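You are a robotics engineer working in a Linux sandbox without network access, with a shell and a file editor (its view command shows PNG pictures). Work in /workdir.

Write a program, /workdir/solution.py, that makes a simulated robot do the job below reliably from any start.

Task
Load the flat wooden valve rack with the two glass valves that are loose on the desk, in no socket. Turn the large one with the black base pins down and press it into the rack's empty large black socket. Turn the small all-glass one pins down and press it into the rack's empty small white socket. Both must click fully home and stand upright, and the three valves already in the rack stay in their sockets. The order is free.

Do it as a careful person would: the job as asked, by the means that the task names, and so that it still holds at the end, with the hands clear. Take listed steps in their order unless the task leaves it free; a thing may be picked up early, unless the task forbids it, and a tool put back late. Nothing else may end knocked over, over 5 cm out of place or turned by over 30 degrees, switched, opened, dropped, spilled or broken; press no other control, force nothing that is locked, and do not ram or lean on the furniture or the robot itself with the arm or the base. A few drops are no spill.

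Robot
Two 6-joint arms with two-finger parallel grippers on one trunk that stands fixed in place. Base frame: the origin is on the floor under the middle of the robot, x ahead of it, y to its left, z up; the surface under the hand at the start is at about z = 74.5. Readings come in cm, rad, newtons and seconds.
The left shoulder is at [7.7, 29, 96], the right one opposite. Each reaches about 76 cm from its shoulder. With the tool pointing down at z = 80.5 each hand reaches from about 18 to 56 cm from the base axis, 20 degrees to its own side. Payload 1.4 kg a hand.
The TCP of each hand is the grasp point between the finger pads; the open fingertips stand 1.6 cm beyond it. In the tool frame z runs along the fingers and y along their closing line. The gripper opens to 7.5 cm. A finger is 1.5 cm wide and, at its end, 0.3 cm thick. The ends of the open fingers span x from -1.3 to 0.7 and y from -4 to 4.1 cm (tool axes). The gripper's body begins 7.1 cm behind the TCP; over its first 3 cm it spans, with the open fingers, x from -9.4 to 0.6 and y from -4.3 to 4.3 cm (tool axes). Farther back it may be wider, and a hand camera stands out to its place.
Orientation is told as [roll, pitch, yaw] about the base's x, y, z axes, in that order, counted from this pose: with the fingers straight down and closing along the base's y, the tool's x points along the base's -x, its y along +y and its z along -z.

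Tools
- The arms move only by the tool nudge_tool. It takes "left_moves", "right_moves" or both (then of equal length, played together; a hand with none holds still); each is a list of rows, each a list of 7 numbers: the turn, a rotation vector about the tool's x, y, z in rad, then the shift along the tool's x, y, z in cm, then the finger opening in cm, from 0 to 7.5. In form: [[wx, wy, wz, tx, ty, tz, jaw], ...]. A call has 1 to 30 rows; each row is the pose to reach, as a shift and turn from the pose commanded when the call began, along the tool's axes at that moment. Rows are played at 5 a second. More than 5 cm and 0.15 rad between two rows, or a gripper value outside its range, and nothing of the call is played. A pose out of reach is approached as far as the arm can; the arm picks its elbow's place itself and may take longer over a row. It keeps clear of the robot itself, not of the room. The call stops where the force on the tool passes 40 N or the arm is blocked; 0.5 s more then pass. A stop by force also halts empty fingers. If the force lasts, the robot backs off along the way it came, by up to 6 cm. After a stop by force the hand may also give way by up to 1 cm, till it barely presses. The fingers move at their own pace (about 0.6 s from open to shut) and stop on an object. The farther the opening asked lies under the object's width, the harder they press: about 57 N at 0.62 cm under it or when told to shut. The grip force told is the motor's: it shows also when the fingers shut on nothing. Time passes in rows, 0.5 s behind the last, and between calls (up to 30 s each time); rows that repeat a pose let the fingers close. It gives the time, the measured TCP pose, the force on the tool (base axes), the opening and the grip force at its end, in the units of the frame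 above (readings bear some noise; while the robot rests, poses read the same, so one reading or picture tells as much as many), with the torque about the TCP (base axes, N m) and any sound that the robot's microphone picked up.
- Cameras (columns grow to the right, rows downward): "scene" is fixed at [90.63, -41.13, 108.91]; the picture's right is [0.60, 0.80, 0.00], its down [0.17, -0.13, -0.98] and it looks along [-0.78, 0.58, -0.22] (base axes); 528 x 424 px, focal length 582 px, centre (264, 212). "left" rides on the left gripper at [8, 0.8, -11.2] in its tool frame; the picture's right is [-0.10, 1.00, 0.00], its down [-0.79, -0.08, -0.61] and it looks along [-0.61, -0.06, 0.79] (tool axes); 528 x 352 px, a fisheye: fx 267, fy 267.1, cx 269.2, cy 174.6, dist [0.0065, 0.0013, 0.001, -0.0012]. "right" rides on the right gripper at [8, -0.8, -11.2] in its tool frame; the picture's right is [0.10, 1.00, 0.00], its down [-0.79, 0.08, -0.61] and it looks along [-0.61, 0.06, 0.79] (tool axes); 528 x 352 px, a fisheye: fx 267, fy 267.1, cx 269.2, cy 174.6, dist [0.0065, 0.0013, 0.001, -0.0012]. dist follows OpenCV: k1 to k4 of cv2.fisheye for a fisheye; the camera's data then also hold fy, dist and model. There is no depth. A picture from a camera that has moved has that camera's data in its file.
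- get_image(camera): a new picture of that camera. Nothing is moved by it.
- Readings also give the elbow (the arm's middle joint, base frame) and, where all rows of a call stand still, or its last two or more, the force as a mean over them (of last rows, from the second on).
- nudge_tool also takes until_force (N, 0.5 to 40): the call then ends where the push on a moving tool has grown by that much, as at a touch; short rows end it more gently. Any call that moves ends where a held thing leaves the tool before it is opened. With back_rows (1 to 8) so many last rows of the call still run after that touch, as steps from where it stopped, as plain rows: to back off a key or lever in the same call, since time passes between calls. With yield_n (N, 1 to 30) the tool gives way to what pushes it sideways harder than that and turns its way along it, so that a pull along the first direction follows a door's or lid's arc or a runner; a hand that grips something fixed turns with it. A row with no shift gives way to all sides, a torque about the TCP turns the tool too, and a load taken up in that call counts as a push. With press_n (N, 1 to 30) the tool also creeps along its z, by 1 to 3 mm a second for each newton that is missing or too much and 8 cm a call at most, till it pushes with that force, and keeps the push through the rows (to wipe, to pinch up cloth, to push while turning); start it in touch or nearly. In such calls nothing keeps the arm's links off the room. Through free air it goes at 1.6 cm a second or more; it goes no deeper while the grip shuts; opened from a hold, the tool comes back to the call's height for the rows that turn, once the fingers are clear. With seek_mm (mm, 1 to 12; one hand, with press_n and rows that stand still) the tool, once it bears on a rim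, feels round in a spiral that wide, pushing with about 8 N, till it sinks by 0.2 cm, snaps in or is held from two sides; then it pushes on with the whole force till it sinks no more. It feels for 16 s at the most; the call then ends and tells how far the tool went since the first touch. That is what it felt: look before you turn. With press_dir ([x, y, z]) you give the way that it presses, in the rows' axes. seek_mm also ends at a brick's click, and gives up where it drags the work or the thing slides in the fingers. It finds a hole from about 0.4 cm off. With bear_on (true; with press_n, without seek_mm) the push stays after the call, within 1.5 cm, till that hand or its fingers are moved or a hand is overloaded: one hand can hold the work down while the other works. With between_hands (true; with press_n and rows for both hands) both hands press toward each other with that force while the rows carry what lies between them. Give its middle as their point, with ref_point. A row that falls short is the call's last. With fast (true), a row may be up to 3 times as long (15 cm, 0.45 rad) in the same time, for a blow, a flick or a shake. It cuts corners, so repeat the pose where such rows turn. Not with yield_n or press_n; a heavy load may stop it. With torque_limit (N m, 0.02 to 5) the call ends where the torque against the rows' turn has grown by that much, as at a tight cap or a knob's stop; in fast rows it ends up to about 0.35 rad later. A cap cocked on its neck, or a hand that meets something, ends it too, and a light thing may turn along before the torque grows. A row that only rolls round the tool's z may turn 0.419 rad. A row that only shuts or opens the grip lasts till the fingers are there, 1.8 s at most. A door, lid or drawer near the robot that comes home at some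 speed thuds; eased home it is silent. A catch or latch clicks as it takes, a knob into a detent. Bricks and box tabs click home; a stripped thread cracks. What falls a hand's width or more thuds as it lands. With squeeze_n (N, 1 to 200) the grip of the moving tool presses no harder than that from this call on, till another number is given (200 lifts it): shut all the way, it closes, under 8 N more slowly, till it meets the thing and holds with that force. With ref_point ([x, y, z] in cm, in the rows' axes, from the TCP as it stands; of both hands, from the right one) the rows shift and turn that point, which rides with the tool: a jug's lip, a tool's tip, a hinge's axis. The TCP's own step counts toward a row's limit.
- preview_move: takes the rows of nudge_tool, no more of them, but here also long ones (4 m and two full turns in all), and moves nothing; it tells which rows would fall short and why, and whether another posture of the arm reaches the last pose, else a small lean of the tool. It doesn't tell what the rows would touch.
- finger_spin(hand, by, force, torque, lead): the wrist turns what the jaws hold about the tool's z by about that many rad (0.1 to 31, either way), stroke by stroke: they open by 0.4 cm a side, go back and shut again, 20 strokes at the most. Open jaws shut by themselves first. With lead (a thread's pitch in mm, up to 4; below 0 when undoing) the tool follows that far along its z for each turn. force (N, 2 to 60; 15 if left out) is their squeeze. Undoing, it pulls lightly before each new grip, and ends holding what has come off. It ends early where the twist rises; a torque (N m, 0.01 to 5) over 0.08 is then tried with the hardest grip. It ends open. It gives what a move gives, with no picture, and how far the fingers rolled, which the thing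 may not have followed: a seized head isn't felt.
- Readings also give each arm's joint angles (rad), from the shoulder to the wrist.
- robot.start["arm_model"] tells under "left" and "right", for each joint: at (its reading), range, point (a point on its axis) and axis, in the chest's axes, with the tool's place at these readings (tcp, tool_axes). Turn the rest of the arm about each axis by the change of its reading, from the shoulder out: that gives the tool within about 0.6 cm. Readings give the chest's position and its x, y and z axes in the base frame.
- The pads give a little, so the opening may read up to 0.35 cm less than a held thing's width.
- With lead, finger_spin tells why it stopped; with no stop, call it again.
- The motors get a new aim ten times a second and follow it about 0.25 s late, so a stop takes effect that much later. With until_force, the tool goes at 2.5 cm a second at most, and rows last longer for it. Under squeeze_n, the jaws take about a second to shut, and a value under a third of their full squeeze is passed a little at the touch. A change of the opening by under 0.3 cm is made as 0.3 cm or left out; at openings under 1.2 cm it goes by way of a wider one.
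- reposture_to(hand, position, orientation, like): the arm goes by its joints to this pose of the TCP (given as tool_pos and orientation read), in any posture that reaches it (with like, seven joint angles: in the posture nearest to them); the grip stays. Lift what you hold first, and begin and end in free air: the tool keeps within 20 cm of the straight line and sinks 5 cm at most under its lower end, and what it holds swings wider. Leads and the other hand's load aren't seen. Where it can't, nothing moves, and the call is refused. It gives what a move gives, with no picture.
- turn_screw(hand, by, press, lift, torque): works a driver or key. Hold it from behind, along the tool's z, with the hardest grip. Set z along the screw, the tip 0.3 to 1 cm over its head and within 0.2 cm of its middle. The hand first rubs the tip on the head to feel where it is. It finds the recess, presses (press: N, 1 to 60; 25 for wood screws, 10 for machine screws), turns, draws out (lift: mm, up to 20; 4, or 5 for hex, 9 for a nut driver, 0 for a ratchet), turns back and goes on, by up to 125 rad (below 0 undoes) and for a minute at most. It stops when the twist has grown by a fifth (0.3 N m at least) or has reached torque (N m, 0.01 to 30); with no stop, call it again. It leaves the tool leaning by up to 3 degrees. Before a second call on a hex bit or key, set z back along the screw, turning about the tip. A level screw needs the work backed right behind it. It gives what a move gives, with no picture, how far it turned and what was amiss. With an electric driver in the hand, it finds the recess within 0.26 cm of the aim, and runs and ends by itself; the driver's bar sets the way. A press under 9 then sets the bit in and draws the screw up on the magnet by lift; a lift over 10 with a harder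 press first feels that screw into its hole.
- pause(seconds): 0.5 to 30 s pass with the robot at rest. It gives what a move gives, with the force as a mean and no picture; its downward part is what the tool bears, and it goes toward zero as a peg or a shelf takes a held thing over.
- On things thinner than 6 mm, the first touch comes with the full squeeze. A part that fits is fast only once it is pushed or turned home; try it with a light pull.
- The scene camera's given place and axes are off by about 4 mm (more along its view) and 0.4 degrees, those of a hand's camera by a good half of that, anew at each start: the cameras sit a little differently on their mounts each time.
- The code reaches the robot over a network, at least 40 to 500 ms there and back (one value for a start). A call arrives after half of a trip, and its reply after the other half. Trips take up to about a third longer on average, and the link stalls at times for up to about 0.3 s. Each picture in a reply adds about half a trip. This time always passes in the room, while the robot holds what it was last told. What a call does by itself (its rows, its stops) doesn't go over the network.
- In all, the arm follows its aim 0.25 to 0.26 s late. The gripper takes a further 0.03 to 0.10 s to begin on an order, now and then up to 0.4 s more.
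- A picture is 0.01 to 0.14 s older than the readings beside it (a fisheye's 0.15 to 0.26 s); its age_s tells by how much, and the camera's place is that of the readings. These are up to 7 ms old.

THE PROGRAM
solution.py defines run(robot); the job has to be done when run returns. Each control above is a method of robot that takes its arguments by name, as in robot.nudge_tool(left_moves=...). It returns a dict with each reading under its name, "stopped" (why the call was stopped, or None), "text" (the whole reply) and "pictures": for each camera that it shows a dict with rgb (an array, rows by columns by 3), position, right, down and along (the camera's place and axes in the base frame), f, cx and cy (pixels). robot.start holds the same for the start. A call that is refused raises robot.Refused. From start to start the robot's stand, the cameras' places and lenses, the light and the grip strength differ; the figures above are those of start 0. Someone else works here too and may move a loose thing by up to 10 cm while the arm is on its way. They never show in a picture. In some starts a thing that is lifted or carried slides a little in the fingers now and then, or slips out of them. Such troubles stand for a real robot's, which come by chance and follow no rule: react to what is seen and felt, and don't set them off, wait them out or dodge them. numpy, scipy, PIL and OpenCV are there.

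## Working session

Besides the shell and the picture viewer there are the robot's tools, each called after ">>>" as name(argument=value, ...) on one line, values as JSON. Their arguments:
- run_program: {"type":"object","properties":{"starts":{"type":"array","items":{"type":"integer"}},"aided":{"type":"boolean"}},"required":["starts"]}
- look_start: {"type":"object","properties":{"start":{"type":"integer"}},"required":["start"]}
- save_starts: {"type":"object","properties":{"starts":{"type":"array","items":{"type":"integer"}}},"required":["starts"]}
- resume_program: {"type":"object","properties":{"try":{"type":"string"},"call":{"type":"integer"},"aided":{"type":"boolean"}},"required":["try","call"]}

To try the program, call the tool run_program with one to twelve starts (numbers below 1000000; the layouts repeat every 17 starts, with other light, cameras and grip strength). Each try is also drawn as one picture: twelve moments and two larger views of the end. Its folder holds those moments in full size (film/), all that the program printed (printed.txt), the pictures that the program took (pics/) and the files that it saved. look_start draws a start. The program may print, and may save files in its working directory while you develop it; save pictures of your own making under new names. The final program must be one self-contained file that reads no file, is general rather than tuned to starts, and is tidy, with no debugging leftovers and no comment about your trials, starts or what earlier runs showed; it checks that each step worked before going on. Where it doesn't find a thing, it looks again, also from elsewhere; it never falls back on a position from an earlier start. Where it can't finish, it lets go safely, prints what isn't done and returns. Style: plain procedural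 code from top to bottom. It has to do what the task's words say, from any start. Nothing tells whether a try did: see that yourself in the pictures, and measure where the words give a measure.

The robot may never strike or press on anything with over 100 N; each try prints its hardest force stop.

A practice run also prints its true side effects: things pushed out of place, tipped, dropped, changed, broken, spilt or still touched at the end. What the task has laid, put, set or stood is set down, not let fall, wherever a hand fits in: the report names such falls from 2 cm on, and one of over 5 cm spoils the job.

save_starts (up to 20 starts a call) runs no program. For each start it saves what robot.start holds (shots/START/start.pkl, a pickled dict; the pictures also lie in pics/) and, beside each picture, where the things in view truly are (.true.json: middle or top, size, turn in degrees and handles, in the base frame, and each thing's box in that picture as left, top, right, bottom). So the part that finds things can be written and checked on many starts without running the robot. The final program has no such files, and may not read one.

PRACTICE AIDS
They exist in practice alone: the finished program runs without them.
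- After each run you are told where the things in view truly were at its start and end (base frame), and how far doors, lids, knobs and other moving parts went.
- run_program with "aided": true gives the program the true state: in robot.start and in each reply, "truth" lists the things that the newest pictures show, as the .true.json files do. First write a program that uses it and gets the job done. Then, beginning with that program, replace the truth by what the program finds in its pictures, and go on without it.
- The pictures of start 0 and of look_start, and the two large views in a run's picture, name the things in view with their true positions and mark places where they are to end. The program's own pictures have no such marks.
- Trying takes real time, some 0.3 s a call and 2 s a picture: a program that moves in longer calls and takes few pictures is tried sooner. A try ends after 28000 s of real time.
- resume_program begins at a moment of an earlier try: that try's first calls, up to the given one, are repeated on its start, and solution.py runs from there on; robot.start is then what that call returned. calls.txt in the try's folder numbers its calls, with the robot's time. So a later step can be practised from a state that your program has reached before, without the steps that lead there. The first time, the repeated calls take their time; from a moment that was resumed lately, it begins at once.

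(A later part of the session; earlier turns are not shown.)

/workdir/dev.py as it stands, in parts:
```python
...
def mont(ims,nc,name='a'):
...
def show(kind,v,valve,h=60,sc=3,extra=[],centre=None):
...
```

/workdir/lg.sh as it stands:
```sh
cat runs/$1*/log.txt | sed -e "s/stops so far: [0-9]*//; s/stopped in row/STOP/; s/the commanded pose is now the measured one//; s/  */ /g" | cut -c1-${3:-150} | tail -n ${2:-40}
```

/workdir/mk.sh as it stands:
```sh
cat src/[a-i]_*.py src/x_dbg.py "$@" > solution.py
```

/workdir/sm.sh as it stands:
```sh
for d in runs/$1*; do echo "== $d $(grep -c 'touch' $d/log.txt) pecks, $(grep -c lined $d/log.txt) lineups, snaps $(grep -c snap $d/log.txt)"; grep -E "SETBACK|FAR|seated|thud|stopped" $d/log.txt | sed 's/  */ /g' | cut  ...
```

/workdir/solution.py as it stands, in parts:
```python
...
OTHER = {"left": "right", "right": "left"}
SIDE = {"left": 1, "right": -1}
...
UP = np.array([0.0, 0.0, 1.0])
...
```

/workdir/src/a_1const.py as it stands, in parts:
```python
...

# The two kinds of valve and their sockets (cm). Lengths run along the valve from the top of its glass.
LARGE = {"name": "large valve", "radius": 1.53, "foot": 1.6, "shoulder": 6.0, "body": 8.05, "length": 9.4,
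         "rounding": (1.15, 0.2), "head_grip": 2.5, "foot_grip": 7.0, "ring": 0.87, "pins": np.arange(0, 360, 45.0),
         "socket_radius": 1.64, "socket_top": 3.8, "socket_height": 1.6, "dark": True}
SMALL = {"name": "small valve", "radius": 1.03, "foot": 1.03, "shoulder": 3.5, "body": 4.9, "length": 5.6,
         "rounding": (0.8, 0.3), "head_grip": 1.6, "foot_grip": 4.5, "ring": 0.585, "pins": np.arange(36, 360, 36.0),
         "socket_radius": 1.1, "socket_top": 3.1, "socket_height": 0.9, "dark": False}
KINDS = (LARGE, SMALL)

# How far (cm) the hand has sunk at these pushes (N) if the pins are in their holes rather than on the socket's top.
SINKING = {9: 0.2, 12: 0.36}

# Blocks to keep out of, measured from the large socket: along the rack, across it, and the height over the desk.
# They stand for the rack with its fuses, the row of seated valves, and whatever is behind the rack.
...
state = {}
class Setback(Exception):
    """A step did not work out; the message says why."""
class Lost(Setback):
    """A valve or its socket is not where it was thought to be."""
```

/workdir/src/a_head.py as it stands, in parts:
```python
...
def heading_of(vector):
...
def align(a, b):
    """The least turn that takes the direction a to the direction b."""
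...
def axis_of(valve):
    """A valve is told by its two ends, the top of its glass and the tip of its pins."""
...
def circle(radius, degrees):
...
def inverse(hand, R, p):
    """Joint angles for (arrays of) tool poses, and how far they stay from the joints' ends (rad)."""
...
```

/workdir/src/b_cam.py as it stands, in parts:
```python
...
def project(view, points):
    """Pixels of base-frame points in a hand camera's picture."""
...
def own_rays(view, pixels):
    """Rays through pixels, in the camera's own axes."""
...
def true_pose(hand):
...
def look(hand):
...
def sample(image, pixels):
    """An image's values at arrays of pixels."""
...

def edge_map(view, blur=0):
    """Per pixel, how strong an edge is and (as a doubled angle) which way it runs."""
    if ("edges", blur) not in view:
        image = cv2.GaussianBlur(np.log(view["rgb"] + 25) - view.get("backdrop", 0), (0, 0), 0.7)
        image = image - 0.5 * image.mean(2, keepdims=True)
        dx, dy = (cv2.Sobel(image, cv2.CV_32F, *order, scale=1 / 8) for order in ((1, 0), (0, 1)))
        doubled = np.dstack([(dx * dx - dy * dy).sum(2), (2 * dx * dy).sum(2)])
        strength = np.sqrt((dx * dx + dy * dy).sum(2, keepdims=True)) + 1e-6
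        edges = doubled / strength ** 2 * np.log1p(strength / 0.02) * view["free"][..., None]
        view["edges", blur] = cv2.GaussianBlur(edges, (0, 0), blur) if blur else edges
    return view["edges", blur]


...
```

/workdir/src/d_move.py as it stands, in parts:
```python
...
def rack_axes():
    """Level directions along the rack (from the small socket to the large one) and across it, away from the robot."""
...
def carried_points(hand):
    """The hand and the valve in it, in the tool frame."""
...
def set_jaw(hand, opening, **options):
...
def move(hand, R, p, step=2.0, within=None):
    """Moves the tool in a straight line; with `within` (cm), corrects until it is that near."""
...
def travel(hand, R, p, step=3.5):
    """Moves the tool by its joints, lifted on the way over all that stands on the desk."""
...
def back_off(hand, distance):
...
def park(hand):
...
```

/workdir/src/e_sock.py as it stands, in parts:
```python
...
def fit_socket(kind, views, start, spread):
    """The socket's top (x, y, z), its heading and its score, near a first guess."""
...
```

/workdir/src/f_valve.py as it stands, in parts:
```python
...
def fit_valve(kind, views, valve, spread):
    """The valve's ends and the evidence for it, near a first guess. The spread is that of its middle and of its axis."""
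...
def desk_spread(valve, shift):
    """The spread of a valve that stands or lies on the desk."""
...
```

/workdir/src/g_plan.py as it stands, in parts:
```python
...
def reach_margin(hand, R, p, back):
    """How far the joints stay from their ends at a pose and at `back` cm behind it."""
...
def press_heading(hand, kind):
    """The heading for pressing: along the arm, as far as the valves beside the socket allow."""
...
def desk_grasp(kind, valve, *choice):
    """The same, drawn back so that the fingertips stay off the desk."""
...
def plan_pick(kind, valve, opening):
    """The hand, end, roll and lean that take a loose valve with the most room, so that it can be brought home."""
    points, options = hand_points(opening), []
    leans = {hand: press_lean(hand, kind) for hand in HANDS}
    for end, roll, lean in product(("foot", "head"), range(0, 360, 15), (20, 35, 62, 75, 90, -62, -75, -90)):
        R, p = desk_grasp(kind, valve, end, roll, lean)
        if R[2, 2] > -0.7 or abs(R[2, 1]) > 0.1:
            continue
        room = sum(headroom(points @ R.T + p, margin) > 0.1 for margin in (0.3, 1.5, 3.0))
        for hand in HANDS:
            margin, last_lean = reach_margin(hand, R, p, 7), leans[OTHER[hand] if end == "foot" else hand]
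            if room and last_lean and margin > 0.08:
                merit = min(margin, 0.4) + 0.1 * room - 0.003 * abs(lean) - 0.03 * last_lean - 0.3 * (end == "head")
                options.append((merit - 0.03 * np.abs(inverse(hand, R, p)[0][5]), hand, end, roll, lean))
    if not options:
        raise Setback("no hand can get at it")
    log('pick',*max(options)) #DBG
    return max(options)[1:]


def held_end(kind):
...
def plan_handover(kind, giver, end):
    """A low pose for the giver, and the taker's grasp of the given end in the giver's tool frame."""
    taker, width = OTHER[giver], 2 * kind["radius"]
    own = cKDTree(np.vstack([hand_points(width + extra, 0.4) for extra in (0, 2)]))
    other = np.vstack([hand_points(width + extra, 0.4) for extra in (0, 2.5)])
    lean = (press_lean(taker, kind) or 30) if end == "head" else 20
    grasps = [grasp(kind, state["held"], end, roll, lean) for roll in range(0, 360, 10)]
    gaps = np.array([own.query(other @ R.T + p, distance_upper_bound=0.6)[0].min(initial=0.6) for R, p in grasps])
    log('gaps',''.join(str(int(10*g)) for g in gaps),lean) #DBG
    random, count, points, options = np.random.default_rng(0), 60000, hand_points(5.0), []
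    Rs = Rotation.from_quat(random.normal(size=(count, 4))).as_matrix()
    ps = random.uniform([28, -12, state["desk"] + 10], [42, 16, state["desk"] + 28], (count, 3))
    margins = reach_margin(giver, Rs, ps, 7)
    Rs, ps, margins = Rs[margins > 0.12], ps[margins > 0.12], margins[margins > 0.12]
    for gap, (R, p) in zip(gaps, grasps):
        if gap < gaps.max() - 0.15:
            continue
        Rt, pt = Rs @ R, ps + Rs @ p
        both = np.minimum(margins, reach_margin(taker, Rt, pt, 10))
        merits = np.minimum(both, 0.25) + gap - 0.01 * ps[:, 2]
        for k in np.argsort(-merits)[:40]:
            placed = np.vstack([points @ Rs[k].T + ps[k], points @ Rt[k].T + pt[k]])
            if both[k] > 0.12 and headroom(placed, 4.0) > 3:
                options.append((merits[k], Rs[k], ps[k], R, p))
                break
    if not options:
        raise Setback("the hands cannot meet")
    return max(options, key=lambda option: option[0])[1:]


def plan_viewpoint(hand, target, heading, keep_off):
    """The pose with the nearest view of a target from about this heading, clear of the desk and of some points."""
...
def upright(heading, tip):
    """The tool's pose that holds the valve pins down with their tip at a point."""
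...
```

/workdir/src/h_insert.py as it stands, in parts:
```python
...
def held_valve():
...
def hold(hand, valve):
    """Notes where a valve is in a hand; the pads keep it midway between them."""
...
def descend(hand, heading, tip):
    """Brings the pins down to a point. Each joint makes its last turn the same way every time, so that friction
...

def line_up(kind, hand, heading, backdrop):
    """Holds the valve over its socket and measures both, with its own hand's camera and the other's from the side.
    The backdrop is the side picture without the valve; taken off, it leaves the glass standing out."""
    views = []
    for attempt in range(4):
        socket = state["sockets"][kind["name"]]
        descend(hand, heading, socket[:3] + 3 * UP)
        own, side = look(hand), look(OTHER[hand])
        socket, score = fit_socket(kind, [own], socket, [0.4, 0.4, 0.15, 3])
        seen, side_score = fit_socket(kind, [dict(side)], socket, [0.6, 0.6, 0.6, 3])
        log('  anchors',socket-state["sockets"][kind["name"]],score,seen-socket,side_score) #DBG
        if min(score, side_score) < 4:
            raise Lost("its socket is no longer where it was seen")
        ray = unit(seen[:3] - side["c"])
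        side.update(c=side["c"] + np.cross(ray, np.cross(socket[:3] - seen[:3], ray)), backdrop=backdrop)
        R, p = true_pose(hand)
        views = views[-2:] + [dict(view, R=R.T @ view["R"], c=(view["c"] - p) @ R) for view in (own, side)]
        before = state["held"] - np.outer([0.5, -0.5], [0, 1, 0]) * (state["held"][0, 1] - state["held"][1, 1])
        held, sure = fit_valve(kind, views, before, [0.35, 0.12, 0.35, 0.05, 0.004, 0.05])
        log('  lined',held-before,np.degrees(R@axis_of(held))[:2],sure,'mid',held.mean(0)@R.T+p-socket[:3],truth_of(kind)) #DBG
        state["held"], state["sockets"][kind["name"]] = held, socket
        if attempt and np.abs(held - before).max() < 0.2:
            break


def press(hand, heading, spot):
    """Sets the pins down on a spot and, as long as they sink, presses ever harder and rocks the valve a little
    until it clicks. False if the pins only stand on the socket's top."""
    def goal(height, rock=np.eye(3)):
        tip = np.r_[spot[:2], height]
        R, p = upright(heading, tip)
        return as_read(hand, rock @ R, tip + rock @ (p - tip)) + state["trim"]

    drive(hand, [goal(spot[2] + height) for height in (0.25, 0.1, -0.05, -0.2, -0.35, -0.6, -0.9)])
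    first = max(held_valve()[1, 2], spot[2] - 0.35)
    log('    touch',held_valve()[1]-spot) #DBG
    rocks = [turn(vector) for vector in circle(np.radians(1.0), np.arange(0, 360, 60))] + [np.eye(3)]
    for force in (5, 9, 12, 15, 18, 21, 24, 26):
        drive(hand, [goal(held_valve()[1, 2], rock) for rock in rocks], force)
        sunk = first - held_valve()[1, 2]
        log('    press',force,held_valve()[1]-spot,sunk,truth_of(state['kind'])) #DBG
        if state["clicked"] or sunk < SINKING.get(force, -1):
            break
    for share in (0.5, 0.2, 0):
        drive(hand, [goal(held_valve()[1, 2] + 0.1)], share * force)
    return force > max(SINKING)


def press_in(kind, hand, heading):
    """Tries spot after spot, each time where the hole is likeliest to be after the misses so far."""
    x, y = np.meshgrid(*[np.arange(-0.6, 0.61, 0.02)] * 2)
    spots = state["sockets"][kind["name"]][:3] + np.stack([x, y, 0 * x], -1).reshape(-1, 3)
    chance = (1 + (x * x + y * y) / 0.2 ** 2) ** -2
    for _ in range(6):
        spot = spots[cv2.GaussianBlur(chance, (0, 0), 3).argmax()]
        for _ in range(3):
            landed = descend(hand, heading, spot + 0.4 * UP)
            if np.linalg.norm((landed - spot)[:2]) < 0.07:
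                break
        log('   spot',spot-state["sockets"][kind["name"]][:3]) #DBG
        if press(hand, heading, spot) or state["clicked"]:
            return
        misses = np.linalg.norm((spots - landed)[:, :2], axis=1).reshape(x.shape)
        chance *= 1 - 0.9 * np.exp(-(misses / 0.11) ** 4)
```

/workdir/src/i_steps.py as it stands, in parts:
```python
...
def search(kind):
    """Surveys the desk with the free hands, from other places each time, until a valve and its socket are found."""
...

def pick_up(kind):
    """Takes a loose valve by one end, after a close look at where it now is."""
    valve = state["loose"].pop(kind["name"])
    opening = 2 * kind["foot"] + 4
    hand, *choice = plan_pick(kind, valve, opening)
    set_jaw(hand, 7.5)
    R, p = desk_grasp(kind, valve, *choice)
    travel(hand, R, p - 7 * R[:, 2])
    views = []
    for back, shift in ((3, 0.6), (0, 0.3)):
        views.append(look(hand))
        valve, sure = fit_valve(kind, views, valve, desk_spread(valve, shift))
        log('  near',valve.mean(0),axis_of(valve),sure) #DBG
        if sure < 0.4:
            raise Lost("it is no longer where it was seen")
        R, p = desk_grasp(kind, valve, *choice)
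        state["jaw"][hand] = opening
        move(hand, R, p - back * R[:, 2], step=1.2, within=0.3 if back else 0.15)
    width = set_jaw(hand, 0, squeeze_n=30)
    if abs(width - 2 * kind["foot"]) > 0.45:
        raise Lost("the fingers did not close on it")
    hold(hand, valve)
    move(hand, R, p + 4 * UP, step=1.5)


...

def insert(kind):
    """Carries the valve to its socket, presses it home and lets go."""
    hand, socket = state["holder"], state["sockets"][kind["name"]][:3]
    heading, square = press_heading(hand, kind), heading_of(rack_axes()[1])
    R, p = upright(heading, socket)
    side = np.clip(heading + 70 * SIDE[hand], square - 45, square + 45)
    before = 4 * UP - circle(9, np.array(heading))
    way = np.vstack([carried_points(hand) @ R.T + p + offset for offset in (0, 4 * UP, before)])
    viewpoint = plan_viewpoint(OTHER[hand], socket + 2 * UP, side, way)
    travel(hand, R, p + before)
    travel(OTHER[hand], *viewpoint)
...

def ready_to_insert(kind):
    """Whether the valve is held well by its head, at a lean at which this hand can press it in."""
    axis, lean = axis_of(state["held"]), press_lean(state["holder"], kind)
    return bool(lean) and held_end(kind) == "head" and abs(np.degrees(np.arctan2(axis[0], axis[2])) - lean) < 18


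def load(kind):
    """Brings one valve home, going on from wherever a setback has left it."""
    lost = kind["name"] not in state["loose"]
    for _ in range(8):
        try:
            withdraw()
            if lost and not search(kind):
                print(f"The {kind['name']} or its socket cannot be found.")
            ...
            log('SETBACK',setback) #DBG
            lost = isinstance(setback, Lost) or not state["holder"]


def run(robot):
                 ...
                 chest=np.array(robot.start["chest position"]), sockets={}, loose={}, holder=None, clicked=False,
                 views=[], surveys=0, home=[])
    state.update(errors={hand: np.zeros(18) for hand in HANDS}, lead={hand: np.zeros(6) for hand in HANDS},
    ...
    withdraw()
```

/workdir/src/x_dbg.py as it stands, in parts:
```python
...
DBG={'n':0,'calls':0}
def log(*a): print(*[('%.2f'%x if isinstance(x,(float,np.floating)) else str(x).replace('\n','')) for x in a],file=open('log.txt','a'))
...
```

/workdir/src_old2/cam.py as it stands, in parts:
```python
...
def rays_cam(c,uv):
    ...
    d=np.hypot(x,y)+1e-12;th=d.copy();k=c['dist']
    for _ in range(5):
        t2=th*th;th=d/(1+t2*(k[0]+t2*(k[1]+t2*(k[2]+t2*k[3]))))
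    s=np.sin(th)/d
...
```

```bash
cd /workdir; python - <<'E'
def sub(f,a,b):
    s=open('src/'+f).read(); assert s.count(a)==1,(f,a,s.count(a)); open('src/'+f,'w').write(s.replace(a,b))
sub('a_1const.py','''# How far (cm) the hand has sunk at these pushes (N) if the pins are in their holes rather than on the socket's top.
SINKING = {9: 0.2, 12: 0.36}

''','')
sub('a_1const.py','''# The two kinds of valve and their sockets (cm). Lengths run along the valve from the top of its glass.
''','''# The two kinds of valve and their sockets (cm). Lengths run along the valve from the top of its glass.
# "sinking" is how far the hand has sunk at some pushes (N) if the pins are in their holes, not on the socket's top.
''')
sub('a_1const.py','"dark": True}','"dark": True, "sinking": {9: 0.6}}')
sub('a_1const.py','"dark": False}','"dark": False, "sinking": {9: 0.2, 12: 0.38}}')
sub('a_1const.py','"head_grip": 1.6, "foot_grip": 4.5','"head_grip": 1.5, "foot_grip": 4.7')
sub('b_cam.py','''def edge_map(''','''def backdrop(view, empty):
    """An earlier picture from about the same place, laid onto this one."""
    pixels = np.stack(np.indices(view["free"].shape)[::-1], -1)
    return sample(np.log(empty["rgb"] + 25), project(empty, view["c"] + 38 * own_rays(view, pixels) @ view["R"].T))


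def edge_map(''')
sub('g_plan.py','np.random.default_rng(0), 60000','np.random.default_rng(state["setbacks"]), 60000')
sub('g_plan.py','''distance_upper_bound=0.6)[0].min(initial=0.6)''','''distance_upper_bound=0.8)[0].min(initial=0.8)''')
sub('g_plan.py','reach_margin(taker, Rt, pt, 10)','reach_margin(taker, Rt, pt, 9)')
sub('g_plan.py','reach_margin(hand, R, p, 7), leans','reach_margin(hand, R, p, 8), leans')
s=open('src/h_insert.py').read()
s=s.replace('''def line_up(kind, hand, heading, backdrop):''','''def line_up(kind, hand, heading, empty):''')
s=s.replace('''The backdrop is the side picture without the valve; taken off, it leaves the glass standing out."""''','''The empty side picture, without the valve, is taken off so that the glass stands out."""''')
s=s.replace('''        side.update(c=side["c"] + np.cross(ray, np.cross(socket[:3] - seen[:3], ray)), backdrop=backdrop)''','''        side.update(backdrop=backdrop(side, empty), c=side["c"] + np.cross(ray, np.cross(socket[:3] - seen[:3], ray)))''')
s=s.replace('def press(hand,','def press(kind, hand,').replace('SINKING.get','kind["sinking"].get').replace('force > max(SINKING)','force > max(kind["sinking"])')
s=s[:s.index('def press_in')]+'''def press_in(kind, hand, heading, empty):
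    """Tries spot after spot, each time where the hole is likeliest to be after the misses so far."""
    x, y = np.meshgrid(*[np.arange(-0.6, 0.61, 0.02)] * 2)
    offsets, untried = np.stack([x, y, 0 * x], -1).reshape(-1, 3), np.ones(x.shape)
    state["trim"] = np.zeros(6)
    for _ in range(5):
        line_up(kind, hand, heading, empty)
        spots, untried = state["sockets"][kind["name"]][:3] + offsets, untried ** 0.6
        for _ in range(5):
            spot = spots[cv2.GaussianBlur(untried / (1 + (x * x + y * y) / 0.22 ** 2) ** 2, (0, 0), 3).argmax()]
            for _ in range(3):
                landed = descend(hand, heading, spot + 0.4 * UP)
                if np.linalg.norm((landed - spot)[:2]) < 0.07:
                    break
            log('   spot',spot-state["sockets"][kind["name"]][:3],landed-state["sockets"][kind["name"]][:3]) #DBG
            entered = press(kind, hand, heading, spot)
            if state["clicked"]:
                return
            if entered:
                break
            untried *= 1 - 0.9 * np.exp(-(np.linalg.norm((spots - landed)[:, :2], axis=1).reshape(x.shape) / 0.11) ** 4)
    raise Setback("it did not click into its socket")


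'''
open('src/h_insert.py','w').write(s)
s=open('src/i_steps.py').read()
a=s.index('def pick_up');b=s.index('def ready_to_insert')
s=s[:a]+'''def reach_for(kind, hand, valve, spread, pose_for, opening):
    """Measures a valve from both sides of a grasp and once more from close by, and brings the fingers round it."""
    set_jaw(hand, 7.5)
    R, p = pose_for(valve)
    views = []
    for aside in (-5, 5, 0):
        place = p + R @ [0, aside, -8]
        if not aside or inverse(hand, R, place)[1] > 0.03:
            travel(hand, R, place)
            views.append(look(hand))
    for back in (3.5, 0):
        old = valve #DBG
        valve, sure = fit_valve(kind, views, valve, spread)
        log('  near',(valve-old)@R,len(views),sure,valve.mean(0)) #DBG
        if sure < 0.33:
            raise Lost("it is not where it was expected")
        R, p = pose_for(valve)
        state["jaw"][hand] = 7.5 if back else opening
        move(hand, R, p - back * R[:, 2], step=1.2, within=0.3 if back else 0.15)
        if back:
            views, spread = [look(hand)], np.minimum(spread, [0.12] * 3 + [0.015] * 3)
    return valve


def grips(kind, hand, end):
    """Whether the fingers are shut on the valve's full width, less what the pads give."""
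    return abs(state["reading"][hand + "_opening"] - 2 * kind["radius" if end == "head" else "foot"] + 0.1) < 0.2


def pick_up(kind):
    """Takes a loose valve by one end and lifts it."""
    valve, opening = state["loose"][kind["name"]], 2 * kind["foot"] + 3
    hand, end, roll, lean = plan_pick(kind, state["loose"].pop(kind["name"]), opening)
    valve = reach_for(kind, hand, valve, desk_spread(valve, 0.6), lambda seen: desk_grasp(kind, seen, end, roll, lean), opening)
    set_jaw(hand, 0, squeeze_n=30)
    if not grips(kind, hand, end):
        raise Lost("the fingers did not close on it")
    hold(hand, valve)
    R, p = true_pose(hand)
    move(hand, R, p + 4 * UP, step=1.5)


def hand_over(kind):
    """Passes the valve to the other hand, which takes it by its free end."""
    giver = state["holder"]
    taker, end = OTHER[giver], "head" if held_end(kind) == "foot" else "foot"
    Rg, pg, R, _ = plan_handover(kind, giver, end)
    log('handover',pg,Rg@axis_of(state['held']),reach_margin(giver,Rg,pg,6)) #DBG
    travel(giver, Rg, pg)
    seen, sure = fit_valve(kind, [look(giver)], held_valve(), [0.25] * 3 + [0.04] * 3)
    log('  own',(seen-held_valve())@Rg,sure) #DBG
    R, offered = true_pose(giver)[0] @ R, held_valve()

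    def pose_for(valve):
        return align(axis_of(offered), axis_of(valve)) @ R, valve[0] + kind[end + "_grip"] * axis_of(valve)

    valve = reach_for(kind, taker, offered, [0.5] * 3 + [0.05] * 3, pose_for, 2 * kind["foot"] + 2.5)
    set_jaw(taker, 0, squeeze_n=50)
    if not grips(kind, taker, end):
        raise Setback("the other hand did not get hold of it")
    hold(taker, valve)
    set_jaw(giver, 2 * kind["foot"] + 2)
    back_off(giver, 7)
    state["jaw"][giver] = 7.5
    park(giver)


def insert(kind):
    """Carries the valve to its socket and presses it home, while the other hand looks on."""
    hand, socket = state["holder"], state["sockets"][kind["name"]]
    heading, square = press_heading(hand, kind), heading_of(rack_axes()[1])
    R, p = upright(heading, socket[:3])
    side = np.clip(heading + 70 * SIDE[hand], square - 45, square + 45)
    before = 4 * UP - circle(9, np.array(heading))
    way = np.vstack([carried_points(hand) @ R.T + p + offset for offset in (0, 4 * UP, before)])
    viewpoint = plan_viewpoint(OTHER[hand], socket[:3] + 2 * UP, side, way)
    travel(hand, R, p + before)
    travel(OTHER[hand], *viewpoint)
    empty = look(OTHER[hand])
    if fit_socket(kind, [empty], socket, [0.6, 0.6, 0.6, 3])[1] < 4:
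        raise Lost("its socket is no longer where it was seen")
    move(hand, R, p + 4 * UP)
    press_in(kind, hand, heading, empty)


def let_go(kind):
    hand, state["holder"] = state["holder"], None
    set_jaw(hand, 2 * kind["foot"] + 1.5)
    back_off(hand, 4)


'''+s[b:]
s=s.replace('''            insert(kind)
            state["home"]''','''            insert(kind)
            let_go(kind)
            state["home"]''')
s=s.replace('''    lost = kind["name"] not in state["loose"]
''','''    lost, state["clicked"] = kind["name"] not in state["loose"], False
''')
s=s.replace('''            lost = isinstance''','''            state["setbacks"] += 1
            lost = isinstance''').replace('surveys=0,','surveys=0, setbacks=0,').replace("range(8):\n        try","range(5):\n        try")
open('src/i_steps.py','w').write(s)
E
sh mk.sh; python -c "import solution"
```

```text
(no output)
```

>>> run_program(starts=[3,9,10,11,12,13], aided=true)

```text
start 3: the program ran to its end; ended at 425 s after 166 calls; force stops 0; side effects: none; picture: runs/029_start3/film.png
truly, at the start (base frame, cm): right octal rack socket middle [53.0, 5.0, 77.5], turned -90.0 degrees; right noval rack socket middle [53.5, -6.0, 77.1], turned -90.0 degrees; driver valve middle [38.0, -12.0, 77.3], turned -90.0 degrees; power valve middle [38.0, 2.0, 79.2], turned -90.0 degrees; glass fuse middle [48.7, 1.0, 77.9], turned -90.0 degrees; spare rectifier valve middle [53.0, 11.0, 81.5], turned -90.0 degrees; spare preamp valve middle [53.5, -0.5, 79.8], turned -90.0 degrees; spare power valve middle [53.0, 17.0, 81.7], turned -90.0 degrees; valve rack middle [51.5, 5.0, 75.6], turned -90.0 degrees; dummy load middle [55.7, -34.0, 78.1], turned -90.0 degrees;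 amplifier plug middle [65.5, -22.8, 79.3], turned -90.0 degrees; speaker plug middle [47.8, -42.0, 75.2], turned -177.0 degrees; test button middle [66.7, -4.5, 82.2], slid to -0.0 (shut 0.0, open 0.2); bench outlet switch middle [65.9, -15.0, 78.4], turned to -12.0 degrees (shut -12.0, open 12.0); glass beaker middle [58.0, 25.5, 80.0], turned -90.0 degrees
truly, at the end (base frame, cm): right octal rack socket middle [53.0, 5.0, 77.5], turned -90.0 degrees; right noval rack socket middle [53.5, -6.0, 77.1], turned -90.0 degrees; speaker plug middle [47.8, -42.0, 75.2], turned -177.0 degrees; paint brush middle [52.0, 44.0, 75.3], turned -82.0 degrees; dummy load middle [55.7, -34.0, 78.1], turned -90.0 degrees; spare power valve middle [53.0, 17.0, 81.7], turned -90.0 degrees; lid middle [62.5, 36.0, 85.3], turned -80.0 degrees; glass beaker middle [58.0, 25.5, 80.0], turned -90.0 degrees; spare rectifier valve middle [53.0, 11.0, 81.5], turned -90.0 degrees; alcohol bottle middle [62.5, 36.0, 80.1], turned -80.0 degrees; speaker lead middle [52.4, -56.5, 74.8]; power valve middle [53.0, 5.0, 81.7], turned 53.0 degrees; amplifier plug middle [65.5, -22.8, 79.3], turned -90.0 degrees; driver valve middle [53.6, -5.9, 79.7], turned 137.0 degrees; blackened fuse middle [48.7, -3.5, 77.9], turned -90.0 degrees; valve rack middle [51.5, 5.0, 75.6], turned -90.0 degrees
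truly, parts that move: test button slides from 0 (shut) to 2 (open) mm: -0 at the start, -0 to -0 on the way, -0 at the end; bench outlet switch turns from -12 (shut) to 12 (open) degrees: -12 at the start, -12 to -12 on the way, -12 at the end; valve type knob turns from -50 (shut) to 100 (open) degrees: -0 at the start, -0 to -0 on the way, -0 at the end; valve tester switch turns from -12 (shut) to 12 (open) degrees: -12 at the start, -12 to -12 on the way, -12 at the end

start 9: the program ran to its end; ended at 410 s after 186 calls; force stops 0; side effects: none; picture: runs/029_start9/film.png
truly, at the start (base frame, cm): right octal rack socket middle [53.0, 5.0, 77.5], turned -90.0 degrees; right noval rack socket middle [53.5, -6.0, 77.1], turned -90.0 degrees; power valve middle [38.0, 2.0, 79.2], turned -90.0 degrees; driver valve middle [38.0, -12.0, 77.3], turned -90.0 degrees; spare rectifier valve middle [53.0, 11.0, 81.5], turned -90.0 degrees; spare power valve middle [53.0, 17.0, 81.7], turned -90.0 degrees; glass fuse middle [48.7, 1.0, 77.9], turned -90.0 degrees; blackened fuse middle [48.7, -3.5, 77.9], turned -90.0 degrees; valve rack middle [51.5, 5.0, 75.6], turned -90.0 degrees; spare preamp valve middle [53.5, -0.5, 79.8], turned -90.0 degrees; dummy load middle [55.7, -34.0, 78.1], turned -90.0 degrees; speaker plug middle [47.8, -42.0, 75.2], turned -177.0 degrees; glass beaker middle [58.0, 25.5, 80.0], turned -90.0 degrees; amplifier plug middle [65.5, -22.8, 79.3], turned -90.0 degrees; valve type knob middle [66.1, 7.0, 82.9], turned to -0.0 degrees (shut -50.0, open 100.0); bench outlet switch middle [65.9, -15.0, 78.4], turned to -12.0 degrees (shut -12.0, open 12.0)
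truly, at the end (base frame, cm): right octal rack socket middle [53.0, 5.0, 77.5], turned -90.0 degrees; right noval rack socket middle [53.5, -6.0, 77.1], turned -90.0 degrees; speaker plug middle [47.8, -42.0, 75.2], turned -177.0 degrees; dummy load middle [55.7, -34.0, 78.1], turned -90.0 degrees; paint brush middle [52.0, 44.0, 75.3], turned -82.0 degrees; spare power valve middle [53.0, 17.0, 81.7], turned -90.0 degrees; lid middle [62.5, 36.0, 85.3], turned -80.0 degrees; glass beaker middle [58.0, 25.5, 80.0], turned -90.0 degrees; spare rectifier valve middle [53.0, 11.0, 81.5], turned -90.0 degrees; alcohol bottle middle [62.5, 36.0, 80.1], turned -80.0 degrees; speaker lead middle [52.4, -56.5, 74.8]; amplifier plug middle [65.5, -22.8, 79.3], turned -90.0 degrees; driver valve middle [53.7, -5.9, 79.8], turned 127.0 degrees; power valve middle [53.0, 5.0, 81.7], turned 50.0 degrees; blackened fuse middle [48.7, -3.5, 77.9], turned -90.0 degrees; amplifier cord middle [61.1, -57.8, 76.8]
truly, parts that move: valve type knob turns from -50 (shut) to 100 (open) degrees: -0 at the start, -0 to -0 on the way, -0 at the end; bench outlet switch turns from -12 (shut) to 12 (open) degrees: -12 at the start, -12 to -12 on the way, -12 at the end; valve tester switch turns from -12 (shut) to 12 (open) degrees: -12 at the start, -12 to -12 on the way, -12 at the end; test button slides from 0 (shut) to 2 (open) mm: -0 at the start, -0 to -0 on the way, -0 at the end
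Setback with the small valve: the other hand did not get hold of it.
Setback with the small valve: the other hand did not get hold of it.

start 10: the program ran to its end; ended at 342 s after 157 calls; force stops 0; side effects: none; picture: runs/029_start10/film.png
truly, at the start (base frame, cm): right octal rack socket middle [53.0, 15.0, 77.5], turned -90.0 degrees; right noval rack socket middle [53.5, 4.0, 77.1], turned -90.0 degrees; driver valve middle [38.0, -2.0, 77.3], turned -90.0 degrees; power valve middle [38.0, 12.0, 79.2], turned -90.0 degrees; blackened fuse middle [48.7, 6.5, 77.9], turned -90.0 degrees; dummy load middle [55.8, -24.0, 78.1], turned -90.0 degrees; glass fuse middle [48.7, 11.0, 77.9], turned -90.0 degrees; spare preamp valve middle [53.5, 9.5, 79.8], turned -90.0 degrees; speaker plug middle [47.8, -32.0, 75.2], turned -177.0 degrees; paint brush middle [52.0, 54.0, 75.3], turned -82.0 degrees; amplifier plug middle [65.5, -12.8, 79.3], turned -90.0 degrees; valve rack middle [51.5, 15.0, 75.6], turned -90.0 degrees; bench outlet switch middle [65.9, -5.0, 78.4], turned to -12.0 degrees (shut -12.0, open 12.0); spare power valve middle [53.0, 27.0, 81.7], turned -90.0 degrees; lid middle [62.5, 46.0, 85.3], turned -80.0 degrees; test button middle [66.7, 5.5, 82.2], slid to -0.0 (shut 0.0, open 0.2)
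truly, at the end (base frame, cm): right octal rack socket middle [53.0, 15.0, 77.5], turned -90.0 degrees; right noval rack socket middle [53.6, 4.0, 77.1], turned -90.0 degrees; speaker plug middle [47.8, -32.0, 75.2], turned -177.0 degrees; spare power valve middle [53.0, 27.0, 81.7], turned -90.0 degrees; spare rectifier valve middle [53.0, 21.0, 81.5], turned -90.0 degrees; dummy load middle [55.8, -24.0, 78.1], turned -90.0 degrees; speaker lead middle [52.4, -46.5, 74.8]; glass beaker middle [58.0, 35.5, 80.0], turned -90.0 degrees; power valve middle [53.0, 15.0, 81.7], turned 52.0 degrees; lid middle [62.5, 46.0, 85.3], turned -80.0 degrees; paint brush middle [52.0, 54.0, 75.3], turned -82.0 degrees; glass fuse middle [48.7, 11.0, 77.9], turned -90.0 degrees; valve rack middle [51.5, 15.0, 75.6], turned -90.0 degrees; amplifier cord middle [61.1, -47.8, 76.8]; alcohol bottle middle [62.5, 46.0, 80.1], turned -80.0 degrees; spare preamp valve middle [53.6, 9.5, 79.8], turned -90.0 degrees
truly, parts that move: bench outlet switch turns from -12 (shut) to 12 (open) degrees: -12 at the start, -12 to -12 on the way, -12 at the end; test button slides from 0 (shut) to 2 (open) mm: -0 at the start, -0 to -0 on the way, -0 at the end; valve type knob turns from -50 (shut) to 100 (open) degrees: -0 at the start, -0 to -0 on the way, -0 at the end; valve tester switch turns from -12 (shut) to 12 (open) degrees: -12 at the start, -12 to -12 on the way, -12 at the end

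start 11: the program ran to its end; ended at 333 s after 157 calls; force stops 0; side effects: none; picture: runs/029_start11/film.png
truly, at the start (base frame, cm): right octal rack socket middle [53.0, 10.0, 77.5], turned -90.0 degrees; right noval rack socket middle [53.5, -1.0, 77.1], turned -90.0 degrees; driver valve middle [38.0, -7.0, 77.3], turned -90.0 degrees; power valve middle [38.0, 7.0, 79.2], turned -90.0 degrees; blackened fuse middle [48.7, 1.5, 77.9], turned -90.0 degrees; glass fuse middle [48.7, 6.0, 77.9], turned -90.0 degrees; spare preamp valve middle [53.5, 4.5, 79.8], turned -90.0 degrees; dummy load middle [55.7, -29.0, 78.1], turned -90.0 degrees; paint brush middle [52.0, 49.0, 75.3], turned -82.0 degrees; speaker plug middle [47.8, -37.0, 75.2], turned -177.0 degrees; valve rack middle [51.5, 10.0, 75.6], turned -90.0 degrees; amplifier plug middle [65.5, -17.8, 79.3], turned -90.0 degrees; lid middle [62.5, 41.0, 85.3], turned -80.0 degrees; bench outlet switch middle [65.9, -10.0, 78.4], turned to -12.0 degrees (shut -12.0, open 12.0); spare rectifier valve middle [53.0, 16.0, 81.5], turned -90.0 degrees; spare power valve middle [53.0, 22.0, 81.7], turned -90.0 degrees
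truly, at the end (base frame, cm): right octal rack socket middle [53.0, 10.0, 77.5], turned -90.0 degrees; right noval rack socket middle [53.5, -1.0, 77.1], turned -90.0 degrees; speaker plug middle [47.8, -37.0, 75.2], turned -177.0 degrees; spare power valve middle [53.0, 22.0, 81.7], turned -90.0 degrees; dummy load middle [55.7, -29.0, 78.1], turned -90.0 degrees; paint brush middle [52.0, 49.0, 75.3], turned -82.0 degrees; glass beaker middle [58.0, 30.5, 80.0], turned -90.0 degrees; spare rectifier valve middle [53.0, 16.0, 81.5], turned -90.0 degrees; lid middle [62.5, 41.0, 85.3], turned -80.0 degrees; speaker lead middle [52.4, -51.5, 74.8]; alcohol bottle middle [62.5, 41.0, 80.1], turned -80.0 degrees; power valve middle [53.0, 10.0, 81.7], turned 64.0 degrees; valve rack middle [51.5, 10.0, 75.6], turned -90.0 degrees; glass fuse middle [48.7, 6.0, 77.9], turned -90.0 degrees; amplifier cord middle [61.1, -52.8, 76.8]; valve tester switch middle [66.4, 20.0, 82.3], turned to -12.0 degrees (shut -12.0, open 12.0)
truly, parts that move: bench outlet switch turns from -12 (shut) to 12 (open) degrees: -12 at the start, -12 to -12 on the way, -12 at the end; valve type knob turns from -50 (shut) to 100 (open) degrees: -0 at the start, -0 to -0 on the way, -0 at the end; test button slides from 0 (shut) to 2 (open) mm: -0 at the start, -0 to -0 on the way, -0 at the end; valve tester switch turns from -12 (shut) to 12 (open) degrees: -12 at the start, -12 to -12 on the way, -12 at the end

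start 12: the program ran to its end; ended at 322 s after 141 calls; force stops 0; side effects: none; picture: runs/029_start12/film.png
truly, at the start (base frame, cm): right octal rack socket middle [53.0, 15.0, 77.5], turned -90.0 degrees; right noval rack socket middle [53.5, 4.0, 77.1], turned -90.0 degrees; driver valve middle [38.0, -2.0, 77.3], turned -90.0 degrees; power valve middle [38.0, 12.0, 79.2], turned -90.0 degrees; glass fuse middle [48.7, 11.0, 77.9], turned -90.0 degrees; paint brush middle [52.0, 54.0, 75.3], turned -82.0 degrees; spare preamp valve middle [53.5, 9.5, 79.8], turned -90.0 degrees; spare power valve middle [53.0, 27.0, 81.7], turned -90.0 degrees; lid middle [62.5, 46.0, 85.3], turned -80.0 degrees; valve rack middle [51.5, 15.0, 75.6], turned -90.0 degrees; glass beaker middle [58.0, 35.5, 80.0], turned -90.0 degrees; dummy load middle [55.8, -24.0, 78.1], turned -90.0 degrees; spare rectifier valve middle [53.0, 21.0, 81.5], turned -90.0 degrees; alcohol bottle middle [62.5, 46.0, 80.1], turned -80.0 degrees; speaker plug middle [47.8, -32.0, 75.2], turned -177.0 degrees
truly, at the end (base frame, cm): right octal rack socket middle [53.0, 15.0, 77.5], turned -90.0 degrees; right noval rack socket middle [53.5, 4.0, 77.1], turned -90.0 degrees; spare power valve middle [53.0, 27.0, 81.7], turned -90.0 degrees; speaker plug middle [47.8, -32.0, 75.2], turned -177.0 degrees; spare rectifier valve middle [53.0, 21.0, 81.5], turned -90.0 degrees; glass beaker middle [58.0, 35.5, 80.0], turned -90.0 degrees; speaker lead middle [52.4, -46.5, 74.8]; power valve middle [53.0, 15.0, 81.7], turned 64.0 degrees; dummy load middle [55.8, -24.0, 78.1], turned -90.0 degrees; lid middle [62.5, 46.0, 85.3], turned -80.0 degrees; paint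 brush middle [52.0, 54.0, 75.3], turned -82.0 degrees; glass fuse middle [48.7, 11.0, 77.9], turned -90.0 degrees; valve rack middle [51.5, 15.0, 75.6], turned -90.0 degrees; alcohol bottle middle [62.5, 46.0, 80.1], turned -80.0 degrees; spare preamp valve middle [53.5, 9.5, 79.8], turned -90.0 degrees; amplifier cord middle [61.1, -47.8, 76.8]
truly, parts that move: valve type knob turns from -50 (shut) to 100 (open) degrees: -0 at the start, -0 to -0 on the way, -0 at the end; test button slides from 0 (shut) to 2 (open) mm: -0 at the start, -0 to -0 on the way, -0 at the end; bench outlet switch turns from -12 (shut) to 12 (open) degrees: -12 at the start, -12 to -12 on the way, -12 at the end; valve tester switch turns from -12 (shut) to 12 (open) degrees: -12 at the start, -12 to -12 on the way, -12 at the end

start 13: the program ran to its end; ended at 411 s after 160 calls; force stops 0; side effects: none; picture: runs/029_start13/film.png
truly, at the start (base frame, cm): right octal rack socket middle [53.0, 10.0, 77.5], turned -90.0 degrees; right noval rack socket middle [53.5, -1.0, 77.1], turned -90.0 degrees; driver valve middle [38.0, -7.0, 77.3], turned -90.0 degrees; power valve middle [38.0, 7.0, 79.2], turned -90.0 degrees; spare rectifier valve middle [53.0, 16.0, 81.5], turned -90.0 degrees; spare power valve middle [53.0, 22.0, 81.7], turned -90.0 degrees; blackened fuse middle [48.7, 1.5, 77.9], turned -90.0 degrees; glass fuse middle [48.7, 6.0, 77.9], turned -90.0 degrees; valve rack middle [51.5, 10.0, 75.6], turned -90.0 degrees; spare preamp valve middle [53.5, 4.5, 79.8], turned -90.0 degrees; glass beaker middle [58.0, 30.5, 80.0], turned -90.0 degrees; valve type knob middle [66.1, 12.0, 82.9], turned to -0.0 degrees (shut -50.0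, open 100.0); dummy load middle [55.8, -29.0, 78.1], turned -90.0 degrees; lid middle [62.5, 41.0, 85.3], turned -80.0 degrees; test button middle [66.7, 0.5, 82.2], slid to -0.0 (shut 0.0, open 0.2); bench outlet switch middle [65.9, -10.0, 78.4], turned to -12.0 degrees (shut -12.0, open 12.0)
truly, at the end (base frame, cm): right octal rack socket middle [53.0, 10.0, 77.5], turned -90.0 degrees; right noval rack socket middle [53.5, -1.0, 77.1], turned -90.0 degrees; spare power valve middle [53.0, 22.0, 81.7], turned -90.0 degrees; speaker plug middle [47.8, -37.0, 75.2], turned -177.0 degrees; spare rectifier valve middle [53.0, 16.0, 81.5], turned -90.0 degrees; glass beaker middle [58.0, 30.5, 80.0], turned -90.0 degrees; paint brush middle [52.0, 49.0, 75.3], turned -82.0 degrees; lid middle [62.5, 41.0, 85.3], turned -80.0 degrees; dummy load middle [55.8, -29.0, 78.1], turned -90.0 degrees; power valve middle [53.0, 10.0, 81.7], turned 60.0 degrees; speaker lead middle [52.4, -51.5, 74.8]; alcohol bottle middle [62.5, 41.0, 80.1], turned -80.0 degrees; valve rack middle [51.5, 10.0, 75.6], turned -90.0 degrees; glass fuse middle [48.7, 6.0, 77.9], turned -90.0 degrees; valve tester switch middle [66.4, 20.0, 82.3], turned to -12.0 degrees (shut -12.0, open 12.0); spare preamp valve middle [53.5, 4.5, 79.8], turned -90.0 degrees
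truly, parts that move: valve type knob turns from -50 (shut) to 100 (open) degrees: -0 at the start, -0 to -0 on the way, -0 at the end; test button slides from 0 (shut) to 2 (open) mm: -0 at the start, -0 to -0 on the way, -0 at the end; bench outlet switch turns from -12 (shut) to 12 (open) degrees: -12 at the start, -12 to -12 on the way, -12 at the end; valve tester switch turns from -12 (shut) to 12 (open) degrees: -12 at the start, -12 to -12 on the way, -12 at the end
```

```bash
cd /workdir; sh sm.sh 029; cat > p17.py <<'E'
import glob,sys,re
for d in sorted(sum([glob.glob('runs/%s*'%a) for a in sys.argv[1:]],[])):
    L=[re.sub(r'\s+',' ',l) for l in open(d+'/log.txt')];out=[]
    for i,l in enumerate(L):
        if 'squeeze_n' in l: out.append(re.search(r' j (\S+)',l)[1]+('p' if '30' in l.split('squeeze_n')[1][:6] else 'h'))
        if l.startswith(' near'): out.append('n'+l.split(']] ')[1][2:6])
        if l.startswith(' own'): out.append('own'+l.split(']')[0][6:])
        if l.startswith(' lined') and out and out[-1][-1]=='h': out.append('L'+l.split(']')[0][8:]+' j'+re.search(r' j (\S+)',[x for x in L[:i] if ' j ' in x][-1])[1]+'\n           ')
    print(d[5:],*out)
E
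python p17.py 029
```

```text
== runs/029_start10 4 pecks, 4 lineups, snaps 2
== runs/029_start11 4 pecks, 4 lineups, snaps 2
== runs/029_start12 2 pecks, 4 lineups, snaps 2
== runs/029_start13 3 pecks, 5 lineups, snaps 2
== runs/029_start3 4 pecks, 4 lineups, snaps 2
== runs/029_start9 2 pecks, 4 lineups, snaps 2
SETBACK the other hand did not get hold of it
SETBACK the other hand did not get hold of it
029_start10 n0.56 n0.63 3.10p own[-0.24 -0.23 -0.24 n0.58 n0.58 2.97h L[ 0.46 -0.08 -0.45 j2.97
            n0.46 n0.45 1.96p own[-0.06 0.01 0.7  n0.64 n0.56 1.96h L[-0.05 -0.03 0.13 j1.94
           
029_start11 n0.58 n0.57 3.09p own[-0.28 -0.52 -0.69 n0.58 n0.47 3.03h L[ 0.07 -0.17 -0.57 j2.97
            n0.48 n0.41 1.95p own[ 0.37 0.28 -0.08 n0.63 n0.56 1.95h L[ 0.53 0.15 -0.72 j1.95
           
029_start12 n0.60 n0.63 3.04p own[-0.58 -0.07 -0.23 n0.58 n0.55 2.88h L[ 0.29 -0.21 -0.43 j2.84
            n0.48 n0.48 1.96p own[ 0.07 0.04 0.54 n0.66 n0.64 1.92h L[ 0.2 0.02 -0.49 j1.92
           
029_start13 n0.57 n0.63 3.08p own[-0.15 -0.18 -0.01 n0.54 n0.55 2.95h L[ 0.26 -0.1 -0.21 j2.95
            n0.47 n0.51 1.96p own[ 0.05 0.03 -0.13 n0.57 n0.58 1.96h L[ 0.16 0. 0.02 j1.94
           
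029_start3 n0.52 n0.59 3.10p own[-0.19 -0.21 -0.05 n0.63 n0.60 2.97h L[-0.62 -0.12 0.18 j2.94
            n0.54 n0.51 1.94p own[ 0.23 0.25 -0.67 n0.57 n0.62 1.94h L[ 0.03 0.01 0.16 j1.94
           
029_start9 n0.54 n0.59 3.07p own[-0.07 -0.21 -0.12 n0.63 n0.57 2.93h L[-0.04 -0.09 -0.02 j2.93
            n0.54 n0.44 1.97p own[ 0.03 0.13 -0.03 n0.38 n0.42 0.09h own[-0.52 -0.7 0.59 n0.61 n0.59 2.67h own[-0.66 -0.07 -0.07 n0.63 n0.60 1.94h L[ 0.33 -0.03 -0.14 j1.94
           
```

```bash
cd /workdir; sh lg.sh 029_start9 5000 150 | sed -n '/^pick .* left/,$p' | grep -E 'near|own|handover|gaps|squeeze|SETB|look' | head -42 | cut -c1-130 | grep -v 'look.*reach_for' ; ls runs/029_start9 | grep -E 's0[345]' | tr '\n' ' '
```

```text
 near [[-0.43 -0.27 0.2 ] [-0.43 -0.27 0.2 ]] 3 0.54 [ 38.15 -12.93 77.36]
 near [[ 0.01 -0.11 0.06] [ 0.01 -0.11 0.06]] 1 0.44 [ 38.08 -13.01 77.3 ]
#102 l t=228 [ 38.14 -13.08 79.15] F [-2.4, 3.9, 0.5] j 1.97 {'squeeze_n': 30} ([37.8, -12.1, 77.4], 176)
gaps 421121022246642011111024664222012112 25
handover [30.12 15.65 87.21] [-0.22 0.97 -0.07] 0.14
#106 look 33 left hand_over
 own [[ 0.03 0.13 -0.03] [ 0.16 -0.02 -0.08]] 0.58
 near [[-1.41 0.65 -1.97] [-0.99 0.59 -2.19]] 3 0.38 [31.34 11.57 87.98]
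 near [[-0.32 -0.39 -0.1 ] [-0.36 -0.36 -0.08]] 1 0.42 [31.5 11.37 87.54]
#118 r t=256 [31.9 10.09 87.52] F [-1.0, -1.9, 2.0] j 0.09 {'squeeze_n': 50} ([29.8, 14.4, 88.1], 88)
SETBACK the other hand did not get hold of it
gaps 421121022246642011111024664222012112 25
handover [35.44 -6.18 95.65] [-0.06 0.99 0.11] 0.34
#125 look 38 left hand_over
 own [[-0.52 -0.7 0.59] [-0.48 -0.73 0.58]] 0.45
 near [[-0.09 -0.75 0.71] [ 0.17 -0.78 0.58]] 3 0.61 [34.61 -7.41 94.95]
 near [[0.02 0.11 0.14] [0. 0.1 0.15]] 1 0.59 [34.71 -7.26 94.95]
#136 r t=300 [34.85 -8.62 94.72] F [0.7, -2.9, 1.3] j 2.67 {'squeeze_n': 50} ([34.4, -6.9, 95.0], 101)
SETBACK the other hand did not get hold of it
gaps 421121022246642011111024664222012112 25
handover [32. -8.76 92.22] [-0.02 1. 0.02] 0.15
#143 look 43 left hand_over
 own [[-0.66 -0.07 -0.07] [-0.47 -0.39 -0.12]] 0.47
 near [[-0.16 0.02 0.72] [-0.23 -0.82 0.68]] 3 0.63 [31.56 -9.94 91.29]
 near [[-0.07 0.05 0.24] [-0.07 -0.02 0.24]] 1 0.60 [31.55 -9.75 91.13]
#155 r t=340 [ 31.91 -11.01 90.95] F [-0.7, 0.9, 0.6] j 1.94 {'squeeze_n': 50} ([31.7, -9.4, 91.6], 97)
s030_left_reach_for.pkl s031_left_reach_for.pkl s032_left_reach_for.pkl s033_left_hand_over.pkl s034_right_reach_for.pkl s035_right_reach_for.pkl s036_right_reach_for.pkl s037_right_reach_for.pkl s038_left_hand_over.pkl s039_right_reach_for.pkl s040_right_reach_for.pkl s041_right_reach_for.pkl s042_right_reach_for.pkl s043_left_hand_over.pkl s044_right_reach_for.pkl s045_right_reach_for.pkl s046_right_reach_for.pkl s047_right_reach_for.pkl s048_left_insert.pkl s049_right_line_up.pkl s050_left_line_up.pkl s051_right_line_up.pkl s052_left_line_up.pkl 
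```

```bash
cd /workdir; cat > p16.py <<'E'
from dev import *
run=sys.argv[1];k=SMALL if sys.argv[2]=='s' else LARGE;ims=[]
for n in map(int,sys.argv[3:]):
    g=L(run,n);valve=held_valve();own,sure=fit_valve(k,[g],valve,[.25]*3+[.04]*3)
    vs=[]
    for i in range(1,5):
        if not glob.glob('runs/%s*/s%03d*reach_for*'%(run,n+i)): break
        vs.append(L(run,n+i))
    seen,sure=fit_valve(k,vs[:-1],valve,[0.5]*3+[.05]*3);print(sure,len(vs))
    ims+=[show(k,g,own,h=88,sc=1.25)]+[show(k,v,seen,h=55,sc=2,extra=[valve]) for v in vs]+[np.zeros((220,220,3),np.uint8)]*(4-len(vs))
mont(ims,5)
E
python p16.py 029_start9 s 33 38 43
```

```text
0.3818596322603921 4
0.6125924079468555 4
0.6286094531005382 4
```

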